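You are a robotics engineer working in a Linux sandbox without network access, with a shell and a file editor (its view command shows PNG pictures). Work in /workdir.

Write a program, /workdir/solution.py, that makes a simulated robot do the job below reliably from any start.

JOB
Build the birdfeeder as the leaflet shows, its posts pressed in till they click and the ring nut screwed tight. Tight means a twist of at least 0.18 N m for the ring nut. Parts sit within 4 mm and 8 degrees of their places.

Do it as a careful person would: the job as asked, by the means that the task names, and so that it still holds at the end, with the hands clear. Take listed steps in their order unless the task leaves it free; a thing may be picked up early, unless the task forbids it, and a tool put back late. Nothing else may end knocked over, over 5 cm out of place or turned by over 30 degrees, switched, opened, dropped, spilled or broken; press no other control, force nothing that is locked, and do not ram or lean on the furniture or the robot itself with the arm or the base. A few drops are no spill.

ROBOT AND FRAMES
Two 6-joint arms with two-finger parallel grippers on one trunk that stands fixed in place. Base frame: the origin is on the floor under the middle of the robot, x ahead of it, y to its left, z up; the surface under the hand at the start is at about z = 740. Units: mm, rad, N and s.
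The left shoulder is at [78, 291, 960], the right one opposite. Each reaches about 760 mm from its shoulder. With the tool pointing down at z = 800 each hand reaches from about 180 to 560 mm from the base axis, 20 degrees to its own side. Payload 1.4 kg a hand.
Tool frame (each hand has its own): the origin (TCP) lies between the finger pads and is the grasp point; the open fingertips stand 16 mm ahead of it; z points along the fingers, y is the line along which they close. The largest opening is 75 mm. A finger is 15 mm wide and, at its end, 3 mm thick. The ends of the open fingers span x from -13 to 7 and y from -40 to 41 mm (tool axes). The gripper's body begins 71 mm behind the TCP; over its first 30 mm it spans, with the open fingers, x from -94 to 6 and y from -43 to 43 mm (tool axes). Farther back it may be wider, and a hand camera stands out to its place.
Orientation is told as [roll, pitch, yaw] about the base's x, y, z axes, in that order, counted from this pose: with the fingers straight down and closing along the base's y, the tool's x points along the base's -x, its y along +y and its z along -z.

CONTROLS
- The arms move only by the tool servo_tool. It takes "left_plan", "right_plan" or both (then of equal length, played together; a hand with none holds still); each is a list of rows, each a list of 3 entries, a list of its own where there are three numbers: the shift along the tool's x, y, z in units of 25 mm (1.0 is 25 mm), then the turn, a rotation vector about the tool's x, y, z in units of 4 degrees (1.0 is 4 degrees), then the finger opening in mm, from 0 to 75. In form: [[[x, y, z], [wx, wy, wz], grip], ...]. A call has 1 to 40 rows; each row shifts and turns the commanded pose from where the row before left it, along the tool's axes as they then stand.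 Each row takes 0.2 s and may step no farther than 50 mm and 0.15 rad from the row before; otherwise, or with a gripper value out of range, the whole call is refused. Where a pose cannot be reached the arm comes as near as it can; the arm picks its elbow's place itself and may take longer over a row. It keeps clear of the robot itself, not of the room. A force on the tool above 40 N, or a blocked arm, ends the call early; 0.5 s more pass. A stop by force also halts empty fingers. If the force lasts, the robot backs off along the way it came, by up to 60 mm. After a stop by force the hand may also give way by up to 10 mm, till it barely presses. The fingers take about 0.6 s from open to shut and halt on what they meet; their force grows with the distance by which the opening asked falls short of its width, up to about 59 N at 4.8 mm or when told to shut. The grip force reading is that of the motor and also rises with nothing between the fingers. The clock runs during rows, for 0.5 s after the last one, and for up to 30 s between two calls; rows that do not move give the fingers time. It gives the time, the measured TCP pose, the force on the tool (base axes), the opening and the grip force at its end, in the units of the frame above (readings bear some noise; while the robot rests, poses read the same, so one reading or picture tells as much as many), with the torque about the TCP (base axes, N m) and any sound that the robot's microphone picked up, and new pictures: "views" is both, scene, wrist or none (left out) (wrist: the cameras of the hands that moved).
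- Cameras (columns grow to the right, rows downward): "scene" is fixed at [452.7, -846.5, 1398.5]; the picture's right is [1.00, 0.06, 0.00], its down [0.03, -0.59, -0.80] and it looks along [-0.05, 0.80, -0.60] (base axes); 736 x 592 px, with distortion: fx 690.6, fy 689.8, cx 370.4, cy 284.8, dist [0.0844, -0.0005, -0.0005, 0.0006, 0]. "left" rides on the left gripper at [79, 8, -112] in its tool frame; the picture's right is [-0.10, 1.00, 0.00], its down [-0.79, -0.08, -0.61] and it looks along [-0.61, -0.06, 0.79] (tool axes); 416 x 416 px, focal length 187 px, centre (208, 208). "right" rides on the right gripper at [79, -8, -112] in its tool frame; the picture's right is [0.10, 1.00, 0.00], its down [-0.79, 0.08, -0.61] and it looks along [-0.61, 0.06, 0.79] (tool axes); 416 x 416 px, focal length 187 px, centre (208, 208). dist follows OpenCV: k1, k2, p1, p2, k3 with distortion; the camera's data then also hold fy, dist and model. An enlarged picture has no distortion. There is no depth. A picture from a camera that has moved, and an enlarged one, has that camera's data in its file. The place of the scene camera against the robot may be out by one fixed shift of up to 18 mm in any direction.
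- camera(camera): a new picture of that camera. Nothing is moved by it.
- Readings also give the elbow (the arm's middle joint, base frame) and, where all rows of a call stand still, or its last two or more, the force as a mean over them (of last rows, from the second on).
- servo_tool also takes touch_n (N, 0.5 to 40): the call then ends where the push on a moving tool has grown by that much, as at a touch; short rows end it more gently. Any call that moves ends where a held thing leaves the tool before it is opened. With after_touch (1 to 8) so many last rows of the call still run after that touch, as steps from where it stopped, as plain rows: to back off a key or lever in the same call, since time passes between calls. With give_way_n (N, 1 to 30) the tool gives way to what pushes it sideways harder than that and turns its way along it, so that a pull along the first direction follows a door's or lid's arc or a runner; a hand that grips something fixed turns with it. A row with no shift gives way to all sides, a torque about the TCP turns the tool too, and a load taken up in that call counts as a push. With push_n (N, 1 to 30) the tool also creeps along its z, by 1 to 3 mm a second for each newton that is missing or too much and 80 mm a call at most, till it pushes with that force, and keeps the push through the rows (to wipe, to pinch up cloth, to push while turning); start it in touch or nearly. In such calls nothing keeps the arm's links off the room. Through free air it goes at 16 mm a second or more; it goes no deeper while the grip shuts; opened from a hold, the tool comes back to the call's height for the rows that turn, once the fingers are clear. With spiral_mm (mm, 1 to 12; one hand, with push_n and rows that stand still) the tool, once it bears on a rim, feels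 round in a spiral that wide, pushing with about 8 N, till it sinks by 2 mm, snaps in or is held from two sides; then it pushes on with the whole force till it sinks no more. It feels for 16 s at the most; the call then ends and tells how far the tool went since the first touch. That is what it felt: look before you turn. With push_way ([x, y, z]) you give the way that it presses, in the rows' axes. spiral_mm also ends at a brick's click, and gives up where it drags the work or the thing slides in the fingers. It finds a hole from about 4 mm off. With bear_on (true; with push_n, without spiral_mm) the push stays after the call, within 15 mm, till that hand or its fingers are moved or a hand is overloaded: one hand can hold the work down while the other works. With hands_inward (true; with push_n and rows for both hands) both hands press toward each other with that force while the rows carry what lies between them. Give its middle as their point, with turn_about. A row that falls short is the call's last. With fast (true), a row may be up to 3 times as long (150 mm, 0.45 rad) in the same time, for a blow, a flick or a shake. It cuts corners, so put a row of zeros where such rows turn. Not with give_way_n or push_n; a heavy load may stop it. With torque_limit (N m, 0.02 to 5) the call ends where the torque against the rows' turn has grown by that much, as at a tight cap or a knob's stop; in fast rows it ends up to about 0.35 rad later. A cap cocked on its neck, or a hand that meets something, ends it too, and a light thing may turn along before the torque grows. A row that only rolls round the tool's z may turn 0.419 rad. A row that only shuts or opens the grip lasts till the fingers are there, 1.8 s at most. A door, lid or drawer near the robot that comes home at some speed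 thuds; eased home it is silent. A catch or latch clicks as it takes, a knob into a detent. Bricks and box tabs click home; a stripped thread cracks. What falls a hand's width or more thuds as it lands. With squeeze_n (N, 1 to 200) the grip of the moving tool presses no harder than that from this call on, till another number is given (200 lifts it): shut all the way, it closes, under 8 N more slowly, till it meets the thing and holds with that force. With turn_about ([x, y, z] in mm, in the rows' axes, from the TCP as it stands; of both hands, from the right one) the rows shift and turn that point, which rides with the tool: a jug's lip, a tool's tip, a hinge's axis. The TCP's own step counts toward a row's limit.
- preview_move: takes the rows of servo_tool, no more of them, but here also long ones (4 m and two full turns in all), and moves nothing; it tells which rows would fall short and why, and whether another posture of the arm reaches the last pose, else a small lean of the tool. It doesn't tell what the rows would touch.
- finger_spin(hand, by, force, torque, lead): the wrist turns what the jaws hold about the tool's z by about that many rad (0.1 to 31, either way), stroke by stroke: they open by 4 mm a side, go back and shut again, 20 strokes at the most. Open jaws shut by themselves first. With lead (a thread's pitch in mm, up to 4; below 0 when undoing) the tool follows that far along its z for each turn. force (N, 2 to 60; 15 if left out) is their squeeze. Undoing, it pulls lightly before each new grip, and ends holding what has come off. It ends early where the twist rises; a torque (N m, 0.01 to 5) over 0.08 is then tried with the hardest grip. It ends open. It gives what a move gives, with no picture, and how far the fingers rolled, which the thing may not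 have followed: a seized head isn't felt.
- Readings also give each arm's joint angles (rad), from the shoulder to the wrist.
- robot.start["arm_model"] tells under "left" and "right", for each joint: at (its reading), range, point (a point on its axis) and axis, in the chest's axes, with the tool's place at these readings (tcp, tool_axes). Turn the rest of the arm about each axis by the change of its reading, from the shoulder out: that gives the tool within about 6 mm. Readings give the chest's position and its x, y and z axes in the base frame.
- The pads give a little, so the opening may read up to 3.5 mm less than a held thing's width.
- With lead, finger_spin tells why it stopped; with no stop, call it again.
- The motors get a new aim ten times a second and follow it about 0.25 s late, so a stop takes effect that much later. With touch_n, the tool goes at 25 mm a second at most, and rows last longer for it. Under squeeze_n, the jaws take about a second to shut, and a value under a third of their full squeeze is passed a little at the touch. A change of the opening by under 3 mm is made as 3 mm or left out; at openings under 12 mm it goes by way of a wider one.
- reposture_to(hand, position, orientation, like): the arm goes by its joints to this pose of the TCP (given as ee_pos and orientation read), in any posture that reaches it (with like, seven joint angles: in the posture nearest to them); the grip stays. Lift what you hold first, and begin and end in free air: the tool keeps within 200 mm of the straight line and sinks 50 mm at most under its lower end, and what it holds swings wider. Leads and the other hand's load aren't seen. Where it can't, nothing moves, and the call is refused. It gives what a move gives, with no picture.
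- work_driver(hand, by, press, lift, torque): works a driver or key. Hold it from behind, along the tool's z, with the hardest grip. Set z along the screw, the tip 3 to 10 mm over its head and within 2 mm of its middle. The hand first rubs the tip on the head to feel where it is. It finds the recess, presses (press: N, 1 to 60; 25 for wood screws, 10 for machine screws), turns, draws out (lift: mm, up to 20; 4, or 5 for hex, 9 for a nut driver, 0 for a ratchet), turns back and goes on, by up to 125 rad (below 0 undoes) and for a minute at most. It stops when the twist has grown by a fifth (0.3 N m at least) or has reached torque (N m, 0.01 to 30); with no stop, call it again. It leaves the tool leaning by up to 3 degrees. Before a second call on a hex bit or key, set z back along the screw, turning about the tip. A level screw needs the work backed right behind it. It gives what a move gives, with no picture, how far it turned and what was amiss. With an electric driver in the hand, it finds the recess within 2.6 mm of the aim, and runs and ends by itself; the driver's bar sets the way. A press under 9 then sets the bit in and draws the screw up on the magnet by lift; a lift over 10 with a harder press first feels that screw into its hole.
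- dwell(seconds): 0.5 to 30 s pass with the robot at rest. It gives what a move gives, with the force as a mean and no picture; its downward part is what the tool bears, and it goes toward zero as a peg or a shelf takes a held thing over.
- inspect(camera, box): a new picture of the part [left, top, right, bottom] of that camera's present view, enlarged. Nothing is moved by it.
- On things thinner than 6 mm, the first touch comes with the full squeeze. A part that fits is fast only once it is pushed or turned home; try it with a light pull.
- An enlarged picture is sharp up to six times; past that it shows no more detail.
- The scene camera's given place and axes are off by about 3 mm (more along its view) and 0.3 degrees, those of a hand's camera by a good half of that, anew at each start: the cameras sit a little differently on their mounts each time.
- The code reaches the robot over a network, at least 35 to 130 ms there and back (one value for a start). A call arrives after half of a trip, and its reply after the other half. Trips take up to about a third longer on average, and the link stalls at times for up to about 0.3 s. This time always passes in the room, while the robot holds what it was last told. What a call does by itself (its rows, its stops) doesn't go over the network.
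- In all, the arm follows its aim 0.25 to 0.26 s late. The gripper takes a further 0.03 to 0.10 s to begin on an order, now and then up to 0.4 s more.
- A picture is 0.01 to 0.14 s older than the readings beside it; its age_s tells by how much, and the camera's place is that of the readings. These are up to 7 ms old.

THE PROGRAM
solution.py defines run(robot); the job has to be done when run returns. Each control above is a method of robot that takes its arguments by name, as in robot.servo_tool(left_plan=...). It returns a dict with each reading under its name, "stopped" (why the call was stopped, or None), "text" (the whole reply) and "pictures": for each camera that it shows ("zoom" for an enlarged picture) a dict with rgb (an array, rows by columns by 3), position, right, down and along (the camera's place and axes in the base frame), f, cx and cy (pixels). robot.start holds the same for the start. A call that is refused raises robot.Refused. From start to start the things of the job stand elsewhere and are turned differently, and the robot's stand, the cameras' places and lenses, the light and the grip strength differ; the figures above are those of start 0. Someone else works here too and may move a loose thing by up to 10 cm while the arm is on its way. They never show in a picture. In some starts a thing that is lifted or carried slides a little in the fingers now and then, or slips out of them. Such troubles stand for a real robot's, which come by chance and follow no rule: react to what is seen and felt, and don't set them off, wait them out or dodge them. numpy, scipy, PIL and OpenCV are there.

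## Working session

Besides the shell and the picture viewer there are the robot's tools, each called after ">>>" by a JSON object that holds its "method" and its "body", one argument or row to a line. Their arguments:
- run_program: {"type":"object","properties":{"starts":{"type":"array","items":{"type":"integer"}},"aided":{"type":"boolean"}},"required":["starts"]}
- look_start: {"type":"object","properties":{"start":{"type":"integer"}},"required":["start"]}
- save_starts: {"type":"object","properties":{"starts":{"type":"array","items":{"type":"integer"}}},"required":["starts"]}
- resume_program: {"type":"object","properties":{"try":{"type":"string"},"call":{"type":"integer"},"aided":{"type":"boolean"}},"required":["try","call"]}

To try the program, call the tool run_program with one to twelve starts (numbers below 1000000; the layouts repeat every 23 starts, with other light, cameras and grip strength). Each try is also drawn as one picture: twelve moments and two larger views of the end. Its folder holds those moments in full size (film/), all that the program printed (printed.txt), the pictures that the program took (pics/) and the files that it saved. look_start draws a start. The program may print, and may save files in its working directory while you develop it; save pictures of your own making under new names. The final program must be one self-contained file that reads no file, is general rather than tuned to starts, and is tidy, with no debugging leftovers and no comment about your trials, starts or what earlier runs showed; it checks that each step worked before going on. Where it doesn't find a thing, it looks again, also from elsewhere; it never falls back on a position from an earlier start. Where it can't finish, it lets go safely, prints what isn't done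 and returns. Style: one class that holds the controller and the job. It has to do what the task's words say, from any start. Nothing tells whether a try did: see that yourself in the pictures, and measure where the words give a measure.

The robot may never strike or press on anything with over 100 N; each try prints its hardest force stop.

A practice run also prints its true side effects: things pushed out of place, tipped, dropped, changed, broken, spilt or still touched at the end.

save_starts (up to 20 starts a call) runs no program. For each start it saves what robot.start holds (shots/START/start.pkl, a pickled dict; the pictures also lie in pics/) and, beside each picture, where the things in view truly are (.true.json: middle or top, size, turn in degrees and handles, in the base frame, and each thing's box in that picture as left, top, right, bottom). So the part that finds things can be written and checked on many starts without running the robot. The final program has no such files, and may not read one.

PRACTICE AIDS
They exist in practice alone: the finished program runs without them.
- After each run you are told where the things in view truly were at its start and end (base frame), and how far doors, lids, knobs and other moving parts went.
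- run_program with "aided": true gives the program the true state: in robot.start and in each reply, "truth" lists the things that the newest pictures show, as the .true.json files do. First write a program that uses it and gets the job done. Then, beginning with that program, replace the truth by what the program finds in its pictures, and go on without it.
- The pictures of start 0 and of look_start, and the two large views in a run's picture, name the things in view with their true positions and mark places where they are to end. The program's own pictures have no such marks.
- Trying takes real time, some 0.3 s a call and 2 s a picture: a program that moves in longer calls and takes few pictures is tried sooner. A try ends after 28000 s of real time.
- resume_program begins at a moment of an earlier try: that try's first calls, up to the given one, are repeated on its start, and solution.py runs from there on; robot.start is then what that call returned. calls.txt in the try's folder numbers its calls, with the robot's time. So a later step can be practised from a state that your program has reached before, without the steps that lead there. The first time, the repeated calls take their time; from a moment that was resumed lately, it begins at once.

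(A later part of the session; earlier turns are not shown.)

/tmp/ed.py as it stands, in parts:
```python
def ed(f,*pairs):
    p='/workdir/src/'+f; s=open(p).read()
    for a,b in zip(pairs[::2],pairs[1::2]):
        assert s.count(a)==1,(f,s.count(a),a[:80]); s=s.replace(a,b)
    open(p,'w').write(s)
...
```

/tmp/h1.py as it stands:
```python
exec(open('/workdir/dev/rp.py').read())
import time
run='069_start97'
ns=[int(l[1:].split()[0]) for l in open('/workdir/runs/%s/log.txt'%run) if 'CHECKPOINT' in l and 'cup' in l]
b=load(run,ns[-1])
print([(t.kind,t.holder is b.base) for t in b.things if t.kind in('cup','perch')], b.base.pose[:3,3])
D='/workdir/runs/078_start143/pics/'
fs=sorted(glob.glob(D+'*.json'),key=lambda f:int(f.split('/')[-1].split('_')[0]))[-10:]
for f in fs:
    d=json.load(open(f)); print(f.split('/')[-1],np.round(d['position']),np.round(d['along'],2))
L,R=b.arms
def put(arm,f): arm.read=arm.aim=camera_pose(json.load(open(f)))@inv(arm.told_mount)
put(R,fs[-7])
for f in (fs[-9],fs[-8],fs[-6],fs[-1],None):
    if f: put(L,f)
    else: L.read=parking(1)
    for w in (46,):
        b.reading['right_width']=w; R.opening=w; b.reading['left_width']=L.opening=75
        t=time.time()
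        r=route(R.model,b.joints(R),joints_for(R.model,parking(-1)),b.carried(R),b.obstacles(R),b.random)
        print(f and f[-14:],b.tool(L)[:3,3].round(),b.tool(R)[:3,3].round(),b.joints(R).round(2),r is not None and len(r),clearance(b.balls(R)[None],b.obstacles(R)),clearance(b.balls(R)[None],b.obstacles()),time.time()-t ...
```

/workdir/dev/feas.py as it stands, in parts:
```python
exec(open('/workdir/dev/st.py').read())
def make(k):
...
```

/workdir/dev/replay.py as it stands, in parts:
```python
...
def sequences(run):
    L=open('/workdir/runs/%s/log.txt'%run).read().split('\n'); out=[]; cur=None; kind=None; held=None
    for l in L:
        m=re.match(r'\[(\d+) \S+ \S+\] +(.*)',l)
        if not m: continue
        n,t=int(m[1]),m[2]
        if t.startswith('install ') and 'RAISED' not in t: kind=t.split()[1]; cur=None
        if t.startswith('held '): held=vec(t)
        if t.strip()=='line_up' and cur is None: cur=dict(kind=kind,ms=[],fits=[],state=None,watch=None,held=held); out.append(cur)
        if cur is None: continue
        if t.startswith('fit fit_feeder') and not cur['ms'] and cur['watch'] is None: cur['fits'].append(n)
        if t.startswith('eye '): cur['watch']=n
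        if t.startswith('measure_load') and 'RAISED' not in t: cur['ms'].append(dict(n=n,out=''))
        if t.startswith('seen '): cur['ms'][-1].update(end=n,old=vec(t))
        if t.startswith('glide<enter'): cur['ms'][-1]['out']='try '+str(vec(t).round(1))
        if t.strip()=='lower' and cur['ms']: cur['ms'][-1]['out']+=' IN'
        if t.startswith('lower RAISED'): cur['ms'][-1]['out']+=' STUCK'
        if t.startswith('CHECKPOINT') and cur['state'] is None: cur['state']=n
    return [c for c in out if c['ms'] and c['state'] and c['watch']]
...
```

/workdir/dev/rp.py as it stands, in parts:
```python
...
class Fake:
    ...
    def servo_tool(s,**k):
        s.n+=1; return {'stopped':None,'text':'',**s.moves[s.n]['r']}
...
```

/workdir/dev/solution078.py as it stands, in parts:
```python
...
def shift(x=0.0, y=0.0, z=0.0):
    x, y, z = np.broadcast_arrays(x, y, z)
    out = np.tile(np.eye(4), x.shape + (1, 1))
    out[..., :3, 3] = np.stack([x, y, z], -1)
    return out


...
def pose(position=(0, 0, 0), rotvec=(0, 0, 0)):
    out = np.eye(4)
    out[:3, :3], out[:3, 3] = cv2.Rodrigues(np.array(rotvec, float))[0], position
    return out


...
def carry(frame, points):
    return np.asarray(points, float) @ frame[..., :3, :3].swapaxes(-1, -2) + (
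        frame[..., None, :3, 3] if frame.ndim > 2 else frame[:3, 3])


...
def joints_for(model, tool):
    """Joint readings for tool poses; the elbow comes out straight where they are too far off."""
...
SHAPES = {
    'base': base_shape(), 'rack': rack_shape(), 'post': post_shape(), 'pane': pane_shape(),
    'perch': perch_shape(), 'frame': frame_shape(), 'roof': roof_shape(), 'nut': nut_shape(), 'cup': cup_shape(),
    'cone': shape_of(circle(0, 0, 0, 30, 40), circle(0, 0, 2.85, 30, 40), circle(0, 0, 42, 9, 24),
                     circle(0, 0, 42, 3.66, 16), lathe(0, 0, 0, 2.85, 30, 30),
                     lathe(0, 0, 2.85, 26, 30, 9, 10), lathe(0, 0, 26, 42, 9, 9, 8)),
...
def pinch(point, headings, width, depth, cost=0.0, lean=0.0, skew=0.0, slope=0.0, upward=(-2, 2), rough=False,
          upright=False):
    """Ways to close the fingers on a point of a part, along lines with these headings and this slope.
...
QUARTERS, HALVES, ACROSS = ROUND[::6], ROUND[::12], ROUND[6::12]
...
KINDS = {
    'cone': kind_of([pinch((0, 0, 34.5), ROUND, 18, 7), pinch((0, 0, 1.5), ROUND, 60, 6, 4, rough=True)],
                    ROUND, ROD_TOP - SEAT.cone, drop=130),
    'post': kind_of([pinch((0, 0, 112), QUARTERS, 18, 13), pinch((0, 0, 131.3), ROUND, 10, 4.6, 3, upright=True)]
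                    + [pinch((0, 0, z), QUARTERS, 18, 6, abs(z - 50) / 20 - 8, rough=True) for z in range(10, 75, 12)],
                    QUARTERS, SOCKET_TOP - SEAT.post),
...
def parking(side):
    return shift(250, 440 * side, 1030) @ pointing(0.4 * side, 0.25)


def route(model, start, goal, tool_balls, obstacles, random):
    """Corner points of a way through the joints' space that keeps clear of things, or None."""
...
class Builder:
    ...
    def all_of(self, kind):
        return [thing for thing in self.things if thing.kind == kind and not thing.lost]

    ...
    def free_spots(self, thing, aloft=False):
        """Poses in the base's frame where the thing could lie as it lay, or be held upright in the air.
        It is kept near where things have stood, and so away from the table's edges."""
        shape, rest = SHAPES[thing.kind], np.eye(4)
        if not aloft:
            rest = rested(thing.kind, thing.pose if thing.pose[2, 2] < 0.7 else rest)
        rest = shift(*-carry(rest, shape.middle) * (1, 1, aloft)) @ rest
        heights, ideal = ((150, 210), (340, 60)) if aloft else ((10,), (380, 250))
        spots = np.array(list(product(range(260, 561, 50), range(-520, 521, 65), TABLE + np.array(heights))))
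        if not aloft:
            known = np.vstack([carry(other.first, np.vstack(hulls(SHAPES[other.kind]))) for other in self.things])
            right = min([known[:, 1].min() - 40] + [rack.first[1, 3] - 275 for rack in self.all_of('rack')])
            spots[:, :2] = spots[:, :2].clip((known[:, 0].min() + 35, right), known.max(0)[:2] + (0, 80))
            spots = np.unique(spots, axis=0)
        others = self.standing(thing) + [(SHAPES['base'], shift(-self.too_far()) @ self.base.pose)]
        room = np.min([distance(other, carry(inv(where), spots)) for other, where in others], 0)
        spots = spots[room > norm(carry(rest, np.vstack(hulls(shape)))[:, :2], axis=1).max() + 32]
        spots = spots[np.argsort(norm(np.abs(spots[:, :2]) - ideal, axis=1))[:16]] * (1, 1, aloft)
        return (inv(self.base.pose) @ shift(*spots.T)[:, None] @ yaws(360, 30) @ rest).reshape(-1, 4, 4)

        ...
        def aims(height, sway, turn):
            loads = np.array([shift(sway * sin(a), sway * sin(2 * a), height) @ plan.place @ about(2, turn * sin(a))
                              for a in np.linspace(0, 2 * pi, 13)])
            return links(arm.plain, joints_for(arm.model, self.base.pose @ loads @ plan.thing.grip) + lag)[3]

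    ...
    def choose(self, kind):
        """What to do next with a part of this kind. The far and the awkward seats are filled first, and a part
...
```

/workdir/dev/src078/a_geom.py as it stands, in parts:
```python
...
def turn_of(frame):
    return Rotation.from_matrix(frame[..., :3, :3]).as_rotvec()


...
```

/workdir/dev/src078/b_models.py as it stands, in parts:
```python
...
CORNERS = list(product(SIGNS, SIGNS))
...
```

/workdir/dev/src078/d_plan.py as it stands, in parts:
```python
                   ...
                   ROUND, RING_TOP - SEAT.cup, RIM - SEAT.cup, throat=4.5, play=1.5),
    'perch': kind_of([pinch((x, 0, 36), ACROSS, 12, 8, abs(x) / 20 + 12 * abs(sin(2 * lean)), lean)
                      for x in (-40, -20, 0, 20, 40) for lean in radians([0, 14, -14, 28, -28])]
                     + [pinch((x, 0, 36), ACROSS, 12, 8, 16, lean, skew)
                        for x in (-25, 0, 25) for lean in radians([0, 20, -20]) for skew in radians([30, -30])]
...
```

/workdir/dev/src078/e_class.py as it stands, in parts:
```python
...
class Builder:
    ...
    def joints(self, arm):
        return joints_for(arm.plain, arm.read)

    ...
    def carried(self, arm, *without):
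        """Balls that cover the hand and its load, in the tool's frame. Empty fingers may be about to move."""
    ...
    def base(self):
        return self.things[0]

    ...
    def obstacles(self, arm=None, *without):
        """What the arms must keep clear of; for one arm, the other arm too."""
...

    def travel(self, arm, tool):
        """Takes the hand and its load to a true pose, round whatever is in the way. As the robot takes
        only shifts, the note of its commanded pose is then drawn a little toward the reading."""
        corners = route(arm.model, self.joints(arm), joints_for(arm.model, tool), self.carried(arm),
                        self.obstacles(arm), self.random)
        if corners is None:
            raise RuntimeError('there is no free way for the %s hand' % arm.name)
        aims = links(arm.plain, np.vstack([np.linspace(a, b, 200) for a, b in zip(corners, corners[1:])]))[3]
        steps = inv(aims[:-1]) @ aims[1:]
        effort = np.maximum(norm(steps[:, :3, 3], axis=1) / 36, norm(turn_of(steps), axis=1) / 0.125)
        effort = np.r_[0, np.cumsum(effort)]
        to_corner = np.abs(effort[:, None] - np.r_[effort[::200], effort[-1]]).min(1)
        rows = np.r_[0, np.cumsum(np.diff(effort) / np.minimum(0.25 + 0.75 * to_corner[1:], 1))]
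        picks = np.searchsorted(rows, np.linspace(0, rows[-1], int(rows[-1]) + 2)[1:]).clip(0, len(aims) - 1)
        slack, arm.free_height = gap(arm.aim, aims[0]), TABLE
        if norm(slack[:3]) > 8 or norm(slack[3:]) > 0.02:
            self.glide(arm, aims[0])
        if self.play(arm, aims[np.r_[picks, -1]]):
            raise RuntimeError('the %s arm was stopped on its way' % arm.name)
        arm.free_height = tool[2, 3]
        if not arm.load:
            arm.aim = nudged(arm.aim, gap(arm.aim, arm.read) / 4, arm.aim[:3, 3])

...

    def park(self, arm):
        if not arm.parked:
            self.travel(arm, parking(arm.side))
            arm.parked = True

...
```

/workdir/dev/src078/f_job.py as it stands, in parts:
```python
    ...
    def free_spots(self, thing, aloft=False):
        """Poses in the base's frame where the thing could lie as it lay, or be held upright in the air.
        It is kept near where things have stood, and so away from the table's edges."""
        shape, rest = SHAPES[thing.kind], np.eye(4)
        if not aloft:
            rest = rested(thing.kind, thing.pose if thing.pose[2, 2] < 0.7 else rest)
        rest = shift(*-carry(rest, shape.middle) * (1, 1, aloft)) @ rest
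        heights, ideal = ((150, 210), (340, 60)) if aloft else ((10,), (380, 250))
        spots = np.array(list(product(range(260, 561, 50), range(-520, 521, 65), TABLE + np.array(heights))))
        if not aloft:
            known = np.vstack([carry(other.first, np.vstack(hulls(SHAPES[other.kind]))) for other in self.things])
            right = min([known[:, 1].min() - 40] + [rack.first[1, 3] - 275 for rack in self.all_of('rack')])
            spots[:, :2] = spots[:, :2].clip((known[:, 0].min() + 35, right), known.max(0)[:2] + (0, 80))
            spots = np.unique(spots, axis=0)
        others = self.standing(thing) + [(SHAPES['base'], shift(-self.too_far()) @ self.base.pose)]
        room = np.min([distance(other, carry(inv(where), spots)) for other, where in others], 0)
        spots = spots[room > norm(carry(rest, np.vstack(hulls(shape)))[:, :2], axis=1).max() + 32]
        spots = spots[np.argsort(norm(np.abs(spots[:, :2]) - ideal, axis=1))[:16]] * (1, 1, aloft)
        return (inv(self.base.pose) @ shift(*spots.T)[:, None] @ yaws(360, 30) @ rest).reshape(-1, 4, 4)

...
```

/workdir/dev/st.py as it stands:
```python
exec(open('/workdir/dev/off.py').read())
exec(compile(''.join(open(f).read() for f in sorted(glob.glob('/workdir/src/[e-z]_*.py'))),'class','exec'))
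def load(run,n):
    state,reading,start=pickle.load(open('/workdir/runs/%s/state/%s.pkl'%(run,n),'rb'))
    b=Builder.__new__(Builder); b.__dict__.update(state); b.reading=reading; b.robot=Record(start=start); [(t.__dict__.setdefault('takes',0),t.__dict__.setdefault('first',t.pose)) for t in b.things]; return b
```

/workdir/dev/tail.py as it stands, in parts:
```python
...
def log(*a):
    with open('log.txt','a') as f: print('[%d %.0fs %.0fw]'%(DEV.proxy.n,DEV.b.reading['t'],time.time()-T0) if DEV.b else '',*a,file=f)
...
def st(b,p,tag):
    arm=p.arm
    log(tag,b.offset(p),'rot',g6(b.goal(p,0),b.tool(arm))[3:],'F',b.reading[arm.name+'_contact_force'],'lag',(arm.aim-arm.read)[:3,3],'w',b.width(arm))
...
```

```bash
cd /workdir && cat > /tmp/e3.py <<'E'
exec(open('/workdir/dev/ed.py').read())
ed('e_class.py','''    def travel(self, arm, tool):
        """Takes the hand and its load to a true pose, round whatever is in the way. As the robot takes
        only shifts, the note of its commanded pose is then drawn a little toward the reading."""
        corners = route(arm.model, self.joints(arm), joints_for(arm.model, tool), self.carried(arm),
                        self.obstacles(arm), self.random)
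        if corners is None:
''','''    def travel(self, arm, tool, yielding=False):
        """Takes the hand and its load to a true pose, round whatever is in the way; an empty arm yields to it.
        As the robot takes only shifts, the note of its commanded pose is then drawn a little toward the reading."""
        other, corners = self.other(arm), route(arm.model, self.joints(arm), joints_for(arm.model, tool),
                                                self.carried(arm), self.obstacles(arm), self.random)
        if corners is None and not (yielding or other.parked or other.load):
            self.park(other, True)
            return self.travel(arm, tool)
        if corners is None:
''','''    def park(self, arm):
        if not arm.parked:
            self.travel(arm, parking(arm.side))
''','''    def park(self, arm, yielding=False):
        if not arm.parked:
            self.travel(arm, parking(arm.side), yielding)
''')
E
python3 /tmp/e3.py; ./build.sh; grep -n "travel\|park" dev/tail.py; cat > /tmp/h3.py <<'E'
import sys
exec(open('/workdir/dev/st.py').read())
text=''.join(open(f).read() for f in sorted(glob.glob('/workdir/src/[e-z]_*.py')))
for run in sorted(glob.glob('/workdir/runs/069_*')+glob.glob('/workdir/runs/070_*')):
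    run=run.split('/')[-1]
    n=[int(l[1:].split()[0]) for l in open('/workdir/runs/%s/log.txt'%run) if 'CHECKPOINT placed washer' in l]
    if not n: continue
    out=[]
    for m in 35,80:
        exec(text.replace('min() + 35','min() + %d'%m))
        b=load(run,n[-1]); b.failures=0
        p=b.choose('nut')
        out.append('%s %.1f %s->%s w%d'%(p.arm.name,p.value,carry(p.thing.pose,SHAPES['nut'].middle)[:2].round(),carry(b.base.pose@p.place,SHAPES['nut'].middle)[:2].round() if p.relay else 'seat',p.width))
        if not p.relay: break
    print(int(run.split('start')[1])%23,out)
E
python3 /tmp/h3.py
```

```text
2400 solution.pyTraceback (most recent call last):
  File "/tmp/h3.py", line 11, in <module>
    b=load(run,n[-1]); b.failures=0
  File "<string>", line 4, in load
FileNotFoundError: [Errno 2] No such file or directory: '/workdir/runs/<function run at 0x7ff9b39ecb80>/state/831.pkl'
```

```bash
cd /workdir && sed -i 's/\brun\b/rn/g' /tmp/h3.py && python3 /tmp/h3.py
```

```text
8 ['left 12.9 [311. 276.]->seat w6']
9 ['left 14.7 [253. -64.]->[267. 130.] w28', 'left 14.4 [253. -64.]->[312. 130.] w28']
21 ['left 23.2 [403. 160.]->[378. 130.] w17', 'left 22.7 [403. 160.]->[423. 195.] w17']
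22 ['left 12.4 [480. 391.]->seat w17']
1 ['left 23.9 [446. 353.]->[410. 447.] w17', 'left 23.9 [446. 353.]->[421. 447.] w17']
2 ['left 9.3 [289. 116.]->seat w17']
3 ['left 9.5 [242.   7.]->seat w17']
4 ['left 24.5 [229. 367.]->[310. 325.] w17', 'left 24.5 [229. 367.]->[286. 260.] w17']
5 ['left 25.5 [282. 282.]->[310. 382.] w17', 'left 25.5 [282. 282.]->[360. 382.] w17']
6 ['left 14.2 [ 252. -166.]->[360. 209.] w28', 'left 14.2 [ 252. -166.]->[360. 209.] w28']
7 ['left 20.4 [245. 208.]->[360. 260.] w43', 'left 20.4 [245. 208.]->[360. 260.] w43']
10 ['left 27.0 [287. 351.]->[360. 260.] w17', 'left 27.0 [287. 351.]->[360. 260.] w17']
11 ['right 6.4 [231.  49.]->seat w17']
12 ['left 23.6 [266. -26.]->[284. 130.] w17', 'left 23.0 [266. -26.]->[329. 165.] w17']
13 ['right 10.9 [234. -34.]->seat w17']
14 ['left 25.7 [353. 206.]->[360. 260.] w17', 'left 25.7 [353. 206.]->[360. 260.] w17']
15 ['left 26.4 [404. 350.]->[382. 390.] w17', 'left 26.4 [404. 350.]->[427. 390.] w17']
16 ['left 10.4 [301. 182.]->seat w17']
17 ['left 11.7 [310. 258.]->seat w17']
18 ['left 26.1 [286. 228.]->[360. 260.] w17', 'left 26.1 [286. 228.]->[360. 260.] w17']
19 ['left 24.4 [288. 201.]->[360. 260.] w17', 'left 24.4 [288. 201.]->[360. 260.] w17']
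20 ['left 23.5 [415. 177.]->[321. 260.] w17', 'left 24.8 [415. 177.]->[366. 277.] w17']
0 ['left 25.6 [445. 373.]->[360. 390.] w17', 'left 25.6 [445. 373.]->[369. 390.] w17']
```

```bash
cd /workdir && cat > /tmp/e4.py <<'E'
exec(open('/workdir/dev/ed.py').read())
ed('f_job.py',"""            spots[:, :2] = spots[:, :2].clip((known[:, 0].min() + 35, right), known.max(0)[:2] + (0, 80))
""","""            near = known[:, 0].min() + (80 if thing.kind == 'nut' else 35)
            spots[:, :2] = spots[:, :2].clip((near, right), known.max(0)[:2] + (0, 80))
""")
E
python3 /tmp/e4.py; awk '$1>=700 && $1<=710' runs/078_start132/calls.txt | tr '\n' ';'; cat > solution.py <<'E'
import numpy as np
def run(robot):
    def show(r):
        print(round(r['t'],1),r['right_ee_pos'],r['right_orientation'],r['right_width'],r['right_contact_force'],[{k:v for k,v in t.items() if k not in ('box','name','size')} for t in r.get('truth',[]) if 'perch' in t['name'] and t['centre'][0]>650][:1])
    def still(w,n=1,**k): return robot.servo_tool(right_plan=[[[0,0,0],[0,0,0],float(w)]]*n,**k)
    show(robot.start); w=robot.start['right_width']
    show(still(w,views='both'))
    for w in (32,26,20,15,0):
        show(still(w,views='both'))
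E
```

```text
700 1008.1 s inspect;701 1009.3 s servo_tool;702 1010.1 s servo_tool;703 1011.3 s servo_tool;704 1012.4 s servo_tool;705 1013.4 s servo_tool;706 1016.0 s servo_tool;707 1020.1 s servo_tool;708 1020.2 s inspect;709 1024.5 s servo_tool;710 1026.7 s servo_tool;
```

>>> {"method": "resume_program", "body": {
  "try": "078_start132",
  "call": 702,
  "aided": true
}}

```text
start 132: the program ran to its end; ended at 1016 s after 6 calls; force stops 0; side effects: none; picture: runs/079_start132/film.png
truly, at the start (base frame, mm): birdfeeder base middle [481.0, 0.0, 851.0], turned -90.0 degrees; seed cone middle [508.0, 186.0, 761.0], turned -112.0 degrees; amber pane middle [490.0, -238.0, 798.0], turned -94.0 degrees; bird perch middle [385.0, -222.0, 765.0], turned -94.0 degrees; amber pane middle [481.0, -362.0, 798.0], turned -94.0 degrees; bird perch middle [610.0, -252.0, 761.0], turned -93.0 degrees; amber pane middle [439.0, -234.0, 798.0], turned -94.0 degrees; bird perch middle [305.0, 75.0, 761.0], turned 126.0 degrees; amber pane middle [429.0, -358.0, 798.0], turned -94.0 degrees; bird perch middle [729.0, -374.0, 761.0], turned -108.0 degrees; jelly cup middle [649.0, 86.0, 753.0], turned 87.0 degrees; jelly cup middle [355.0, 163.0, 753.0], turned -149.0 degrees; top frame middle [367.0, 428.0, 746.0], turned 106.0 degrees; birdfeeder roof middle [578.0, 358.0, 773.0], turned 64.0 degrees; roof washer middle [289.0, 166.0, 742.0], turned 125.0 degrees; corner post middle [551.0, -200.0, 812.0], turned -94.0 degrees
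truly, at the end (base frame, mm): birdfeeder base middle [482.0, -2.0, 851.0], turned -90.0 degrees; seed cone middle [483.0, -2.0, 769.0], turned -95.0 degrees; amber pane middle [437.0, -3.0, 818.0], turned -90.0 degrees; bird perch middle [482.0, 105.0, 769.0], turned -180.0 degrees; amber pane middle [482.0, -47.0, 818.0], turned 1.0 degrees; bird perch middle [483.0, -109.0, 769.0], turned -180.0 degrees; amber pane middle [527.0, -2.0, 818.0], turned -90.0 degrees; bird perch middle [590.0, -1.0, 769.0], turned 90.0 degrees; amber pane middle [482.0, 43.0, 818.0], turned 0.0 degrees; bird perch middle [755.0, -390.0, 746.0], turned -96.0 degrees; jelly cup middle [402.0, 76.0, 761.0], turned 104.0 degrees; jelly cup middle [403.0, -81.0, 761.0], turned -164.0 degrees; top frame middle [367.0, 428.0, 746.0], turned 106.0 degrees; birdfeeder roof middle [578.0, 358.0, 773.0], turned 64.0 degrees; roof washer middle [289.0, 166.0, 742.0], turned 125.0 degrees; corner post middle [438.0, -47.0, 816.0], turned -90.0 degrees
1010.1 [716.1, -400.3, 789.0] [-0.634, -0.883, 1.267] 51.0 [-7.5, 2.9, 1.8] [{'centre': [729.0, -374.0, 761.0], 'yaw': -108.0, 'tilt': 0, 'foot_top_z': [740.0, 783.0]}]
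1010.9 [716.1, -400.3, 789.2] [-0.635, -0.883, 1.269] 51.0 [-5.3, 2.1, 2.3] [{'centre': [729.0, -374.0, 761.0], 'yaw': -108.0, 'tilt': 0, 'foot_top_z': [740.0, 783.0]}]
1012.0 [718.1, -400.3, 790.6] [-0.641, -0.883, 1.269] 32.0 [2.0, -1.1, -0.2] [{'centre': [729.0, -374.0, 762.0], 'yaw': -108.0, 'tilt': 1, 'foot_top_z': [740.0, 783.0]}]
1013.0 [718.2, -400.4, 790.5] [-0.643, -0.883, 1.271] 26.0 [-1.3, 0.7, 0.0] [{'centre': [731.0, -375.0, 762.0], 'yaw': -110.0, 'tilt': 4, 'foot_top_z': [740.0, 783.0]}]
1014.0 [717.7, -400.6, 789.9] [-0.644, -0.883, 1.272] 20.0 [2.5, -0.4, 0.9] [{'centre': [747.0, -387.0, 762.0], 'yaw': -153.0, 'tilt': 6, 'foot_top_z': [740.0, 784.0]}]
1015.1 [717.9, -400.7, 790.0] [-0.646, -0.883, 1.274] 15.0 [-2.2, 0.8, 1.2] [{'centre': [755.0, -390.0, 746.0], 'yaw': -96.0, 'tilt': 90, 'foot_top_z': [740.0, 752.0]}]
1016.1 [716.6, -400.3, 787.9] [-0.639, -0.883, 1.269] 0.0 [-3.2, 0.6, 1.0] [{'centre': [755.0, -390.0, 746.0], 'yaw': -96.0, 'tilt': 90, 'foot_top_z': [740.0, 752.0]}]
```

```bash
cd /workdir && ls runs/079_start132/pics | grep png | tr '\n' ' '; python3 - <<'E'
import glob,cv2,numpy as np
fs=sorted(glob.glob('/workdir/runs/079_start132/pics/*right.png'))[-6:]
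gs=sorted(glob.glob('/workdir/runs/079_start132/pics/*scene.png'))[-6:]
A=[cv2.resize(cv2.imread(f)[140:260,150:270],(400,400),interpolation=cv2.INTER_CUBIC) for f in fs[:4]]
B=[cv2.resize(cv2.imread(f)[360:540,556:736],(400,400),interpolation=cv2.INTER_CUBIC) for f in gs[:4]]
cv2.imwrite('/workdir/pics/a.png',np.vstack([np.hstack(A),np.hstack(B)]))
E
```

```text
759_right.png 759_scene.png 760_right.png 760_scene.png 761_right.png 761_scene.png 762_right.png 762_scene.png 763_right.png 763_scene.png 764_right.png 764_scene.png 
```

View /workdir/pics/a.png

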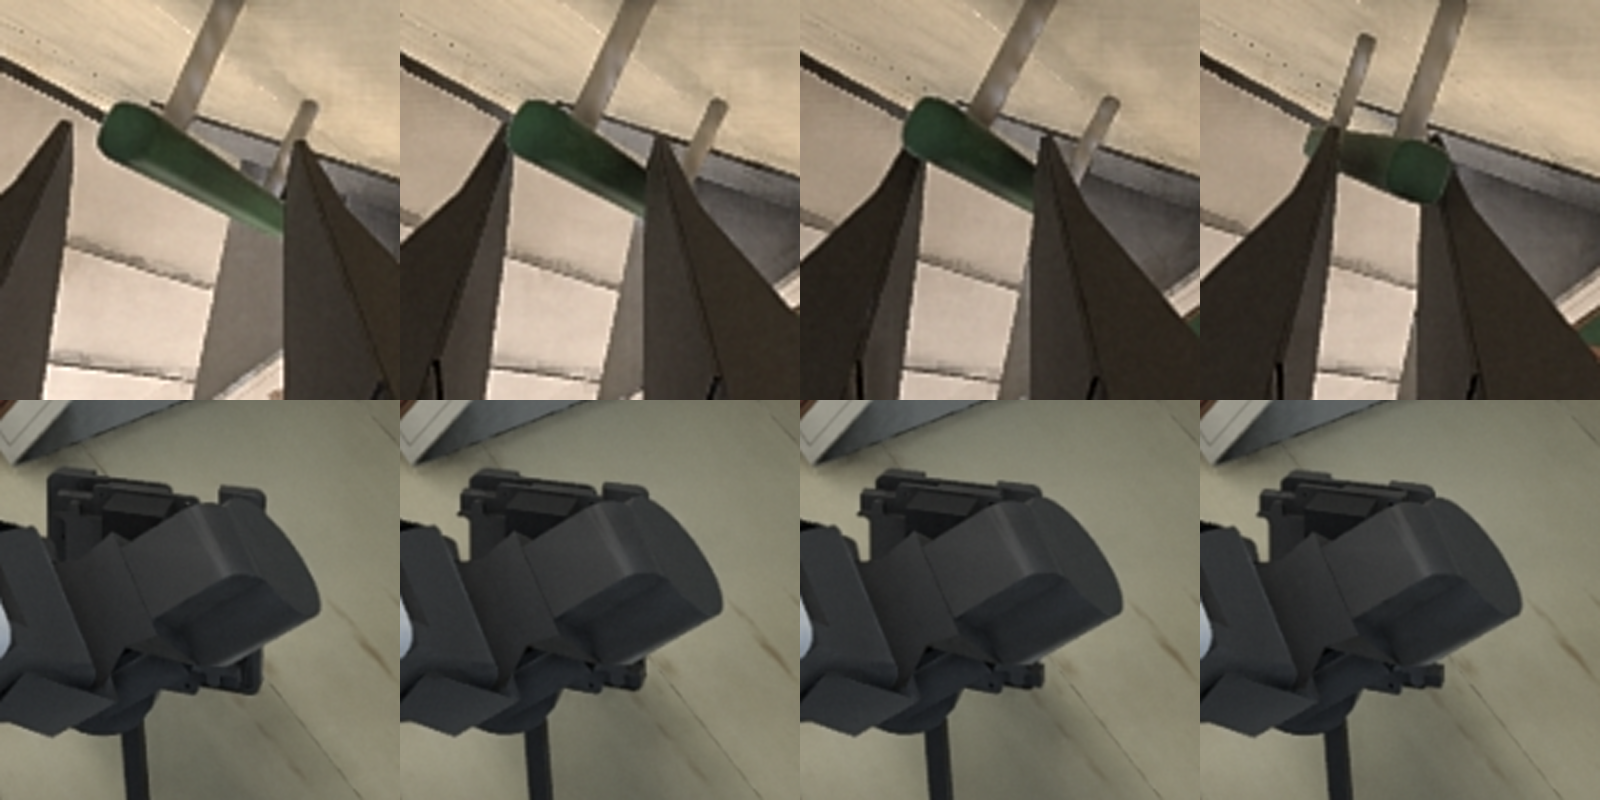

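```bash
cd /workdir && cat > solution.py <<'E'
import numpy as np
from scipy.spatial.transform import Rotation as R
DOWN=4
def run(robot):
    def show(r):
        print(round(r['t'],1),r['right_ee_pos'],r['right_width'],[{k:v for k,v in t.items() if k not in ('box','name','size')} for t in r.get('truth',[]) if 'perch' in t['name'] and t['centre'][0]>650][:1])
    M=R.from_euler('xyz',robot.start['right_orientation']).as_matrix()@np.diag([-1,1,-1])
    def go(w,z,n=1,**k): return robot.servo_tool(right_plan=[[list(M.T@[0,0,z/25/n]),[0,0,0],float(w)]]*n,**k)
    show(go(51,-DOWN)); show(go(0,0,squeeze_n=200)); show(go(0,0,2,views='both')); show(go(0,30,4,views='both'))
E
```

```text
(no output)
```

>>> {"method": "resume_program", "body": {
  "try": "078_start132",
  "call": 702,
  "aided": true
}}

```text
start 132: the program ran to its end; ended at 1015 s after 4 calls; force stops 0; side effects: birds perch is still touched; picture: runs/080_start132/film.png
truly, at the start (base frame, mm): birdfeeder base middle [481.0, 0.0, 851.0], turned -90.0 degrees; seed cone middle [508.0, 186.0, 761.0], turned -112.0 degrees; amber pane middle [490.0, -238.0, 798.0], turned -94.0 degrees; bird perch middle [385.0, -222.0, 765.0], turned -94.0 degrees; amber pane middle [481.0, -362.0, 798.0], turned -94.0 degrees; bird perch middle [610.0, -252.0, 761.0], turned -93.0 degrees; amber pane middle [439.0, -234.0, 798.0], turned -94.0 degrees; bird perch middle [305.0, 75.0, 761.0], turned 126.0 degrees; amber pane middle [429.0, -358.0, 798.0], turned -94.0 degrees; bird perch middle [729.0, -374.0, 761.0], turned -108.0 degrees; jelly cup middle [649.0, 86.0, 753.0], turned 87.0 degrees; jelly cup middle [355.0, 163.0, 753.0], turned -149.0 degrees; top frame middle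 [367.0, 428.0, 746.0], turned 106.0 degrees; birdfeeder roof middle [578.0, 358.0, 773.0], turned 64.0 degrees; roof washer middle [289.0, 166.0, 742.0], turned 125.0 degrees; corner post middle [551.0, -200.0, 812.0], turned -94.0 degrees
truly, at the end (base frame, mm): birdfeeder base middle [482.0, -2.0, 851.0], turned -90.0 degrees; amber pane middle [437.0, -3.0, 818.0], turned -90.0 degrees; bird perch middle [482.0, 105.0, 769.0], turned -180.0 degrees; amber pane middle [482.0, -47.0, 818.0], turned 1.0 degrees; bird perch middle [483.0, -109.0, 769.0], turned -180.0 degrees; amber pane middle [527.0, -2.0, 818.0], turned -90.0 degrees; bird perch middle [590.0, -1.0, 769.0], turned 90.0 degrees; amber pane middle [482.0, 43.0, 818.0], turned 0.0 degrees; bird perch middle [742.0, -384.0, 786.0], turned -138.0 degrees; jelly cup middle [402.0, 76.0, 761.0], turned 104.0 degrees; jelly cup middle [403.0, -81.0, 761.0], turned -164.0 degrees; top frame middle [367.0, 428.0, 746.0], turned 106.0 degrees; birdfeeder roof middle [578.0, 358.0, 773.0], turned 64.0 degrees; roof washer middle [289.0, 166.0, 742.0], turned 125.0 degrees; corner post middle [438.0, -47.0, 816.0], turned -90.0 degrees; corner post middle [527.0, -47.0, 816.0], turned 0.0 degrees
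1010.9 [717.3, -400.5, 786.4] 51.0 [{'centre': [729.0, -374.0, 761.0], 'yaw': -108.0, 'tilt': 0, 'foot_top_z': [740.0, 783.0]}]
1012.1 [717.9, -400.0, 786.3] 11.0 [{'centre': [743.0, -385.0, 762.0], 'yaw': -138.0, 'tilt': 21, 'foot_top_z': [738.0, 787.0]}]
1013.1 [717.9, -400.0, 786.3] 11.0 [{'centre': [743.0, -385.0, 762.0], 'yaw': -138.0, 'tilt': 21, 'foot_top_z': [738.0, 787.0]}]
1014.6 [716.6, -401.1, 811.9] 11.0 [{'centre': [742.0, -384.0, 786.0], 'yaw': -138.0, 'tilt': 21, 'foot_top_z': [762.0, 811.0]}]
```

```bash
cd /workdir && ./build.sh && grep -n "^FLOOR\|RIM.*=\|^FINGER" -A1 src/a_geom.py src/b_models.py | head -12; cat > /tmp/h4.py <<'E'
import sys
exec(open('/workdir/dev/st.py').read())
def setd(extra,more):
    KINDS['perch'].pinches=sum([pinch((x, 0, 36), ACROSS, 12, 8+extra*abs(lean), abs(x) / 20 + 12 * abs(sin(2 * lean)), lean)
                      for x in (-40, -20, 0, 20, 40) for lean in radians([0, 14, -14, 28, -28])]
                     + [pinch((x, 0, 36), ACROSS, 12, 8+more, 16, lean, skew)
                        for x in (-25, 0, 25) for lean in radians([0, 20, -20]) for skew in radians([30, -30])]
                     + [pinch((15 * i, 0, 36), [0], 12, 5.2, slope=1e3 * j) for i, j in CORNERS],[])
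for rn in sorted(glob.glob('/workdir/runs/069_*')+glob.glob('/workdir/runs/070_*')):
    rn=rn.split('/')[-1]
    L=[l for l in open('/workdir/runs/%s/log.txt'%rn) if 'CHECKPOINT placed' in l]
    ns=[int(a[1:].split()[0]) for a,c in zip(L,L[1:]) if 'perch' in c]
    for n in ns:
        out=[]
        for e,m in (0,0),(4,2.5),(6,3.5):
            setd(e,m); b=load(rn,n); b.failures=0
            try: p=b.choose('perch')
            except RuntimeError: out.append('none'); continue
            a=np.degrees(norm(turn_of(inv(p.pick)@p.grip)))
            out.append('%s %.1f %s a%d %s'%(p.arm.name,p.value,p.thing.pose[:2,3].round(),round(a),'relay' if p.relay else ''))
            if a<1 and e==0: break
        if len(out)>1: print(int(rn.split('start')[1])%23,n,out,flush=True)
E
timeout 560 python3 /tmp/h4.py
```

```text
2401 solution.py
src/a_geom.py:171:FINGER = np.vstack([
src/a_geom.py-172-    balls_along((back + r, r, z), (7 - r, r, z), r, max(5, 1.5 * r))
--
src/b_models.py:100:FLOOR, RIM, SOCKET_TOP, RING_TOP, ROD_TOP, RACK_TOP = 8.5, 24.0, 21.9, 16.1, 222.0, 18.0
src/b_models.py-101-POST_SHOULDER, POST_TOP, PANE_TOP, EYE = 125.7, 136.0, 108.0, 28.0
1 654 ['right -0.2 [ 653. -196.] a28 ', 'right -0.1 [ 653. -196.] a28 ', 'right -0.1 [ 653. -196.] a28 ']
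2 677 ['right -0.8 [ 666. -301.] a28 ', 'right -0.7 [ 666. -301.] a28 ', 'right -0.8 [ 666. -301.] a28 ']
3 628 ['right 5.5 [ 625. -225.] a14 ', 'right 5.6 [ 625. -225.] a14 ', 'right 5.7 [ 625. -225.] a14 ']
4 697 ['right 4.3 [ 203. -192.] a14 ', 'right 4.1 [ 203. -192.] a14 ', 'right 4.1 [ 203. -192.] a14 ']
5 601 ['right 4.0 [ 633. -181.] a14 ', 'right 4.1 [ 633. -181.] a14 ', 'right 4.1 [ 633. -181.] a14 ']
6 649 ['right 0.7 [ 666. -345.] a28 ', 'right 0.7 [ 666. -345.] a28 ', 'right 0.7 [ 666. -345.] a28 ']
10 653 ['left 7.0 [205. -76.] a14 ', 'left 7.2 [205. -76.] a14 ', 'left 7.2 [205. -76.] a14 ']
16 653 ['right 5.3 [ 608. -258.] a14 ', 'right 5.4 [ 608. -258.] a14 ', 'right 5.3 [ 608. -258.] a14 ']
17 607 ['right 5.0 [ 611. -247.] a14 ', 'right 5.1 [ 611. -247.] a14 ', 'right 5.2 [ 611. -247.] a14 ']
17 646 ['right -7.2 [ 729. -369.] a36 ', 'right -7.8 [ 729. -369.] a36 ', 'right -8.8 [ 729. -369.] a36 ']
18 718 ['right 4.6 [ 627. -157.] a14 ', 'right 4.8 [ 627. -157.] a14 ', 'right 4.8 [ 627. -157.] a14 ']
0 608 ['right 0.1 [ 659. -366.] a28 ', 'right 0.2 [ 659. -366.] a28 ', 'right 0.2 [ 659. -366.] a28 ']
```

```bash
cd /workdir && sed -n '1,/CORNERS\],\[\])/p' /tmp/h4.py > /tmp/h5.py && cat >> /tmp/h5.py <<'E'
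for dx,dy in (0,0),(4,-6),(12,-8),(20,-10),(30,-10):
    out=[]
    for m in 0,3,4,5:
        setd(5,m); b=load('070_start109',646); b.failures=0
        t=[t for t in b.all_of('perch') if t.holder is None][0]; t.pose=shift(dx,dy)@t.pose
        try: p=b.choose('perch')
        except RuntimeError: out.append('none'); continue
        out.append('%.1f a%d %s %s'%(p.value,round(np.degrees(norm(turn_of(inv(p.pick)@p.grip)))),'relay' if p.relay else '',p.grip[:3,3].round()))
    print(dx,dy,out)
E
python3 /tmp/h5.py
```

```text
0 0 ['-7.2 a36  [-30.   0.  43.]', '-8.3 a36  [-29.   0.  40.]', '-8.8 a36  [-4.  0. 39.]', '-9.5 a36  [-28.   0.  39.]']
4 -6 ['-7.3 a36  [-30.   0.  43.]', '-8.4 a36  [-29.   0.  40.]', '-8.9 a36  [-4.  0. 39.]', '-9.8 a36  [-4.  0. 38.]']
12 -8 ['-7.6 a36  [-30.   0.  43.]', '-8.9 a36  [-29.   0.  40.]', '-9.7 a36  [-4.  0. 39.]', '-10.6 a36  [-4.  0. 38.]']
20 -10 ['-10.5 a36  [-30.   0.  43.]', '-12.3 a36  [-29.   0.  40.]', '-13.4 a36  [-4.  0. 39.]', '-14.5 a36  [-4.  0. 38.]']
30 -10 ['none', 'none', 'none', 'none']
```

```bash
cd /workdir && cat > /tmp/e5.py <<'E'
exec(open('/workdir/dev/ed.py').read())
ed('d_plan.py',"pinch((x, 0, 36), ACROSS, 12, 8, abs(x) / 20","pinch((x, 0, 36), ACROSS, 12, 8 + 4 * abs(lean), abs(x) / 20",
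"pinch((x, 0, 36), ACROSS, 12, 8, 16, lean, skew)","pinch((x, 0, 36), ACROSS, 12, 12, 16, lean, skew)")
E
python3 /tmp/e5.py; ./build.sh && cp solution.py dev/solution081.py && rm -rf dev/src081 && cp -r src dev/src081 && awk 'length>120' solution.py | wc -l; cat > /tmp/h6.py <<'E'
exec(open('/tmp/h1.py').read().split("for f in (fs[-9]")[0])
put(L,fs[-8]); b.reading['right_width']=R.opening=46; b.reading['left_width']=L.opening=75; L.parked=R.parked=False
def play(arm,aims,*a,**k): print('play',arm.name,len(aims),aims[-1][:3,3].round()); arm.aim=arm.read=aims[-1]; arm.parked=False
b.play=play; b.park(R); print(L.parked,R.parked)
E
python3 /tmp/h6.py | tail -3
```

```text
2401 solution.py
0
566_zoom.json [ 444.  302. 1016.] [-0.11 -0.95 -0.29]
play right 30 [ 247. -443. 1032.]
False True
```

```bash
cd /workdir && sed -i 's/put(L,fs\[-8\]);/put(L,fs[-1]); b.random.normal(size=77);/' /tmp/h6.py && python3 /tmp/h6.py | tail -3
```

```text
play left 20 [ 252.  440. 1031.]
play right 35 [ 247. -443. 1032.]
True True
```

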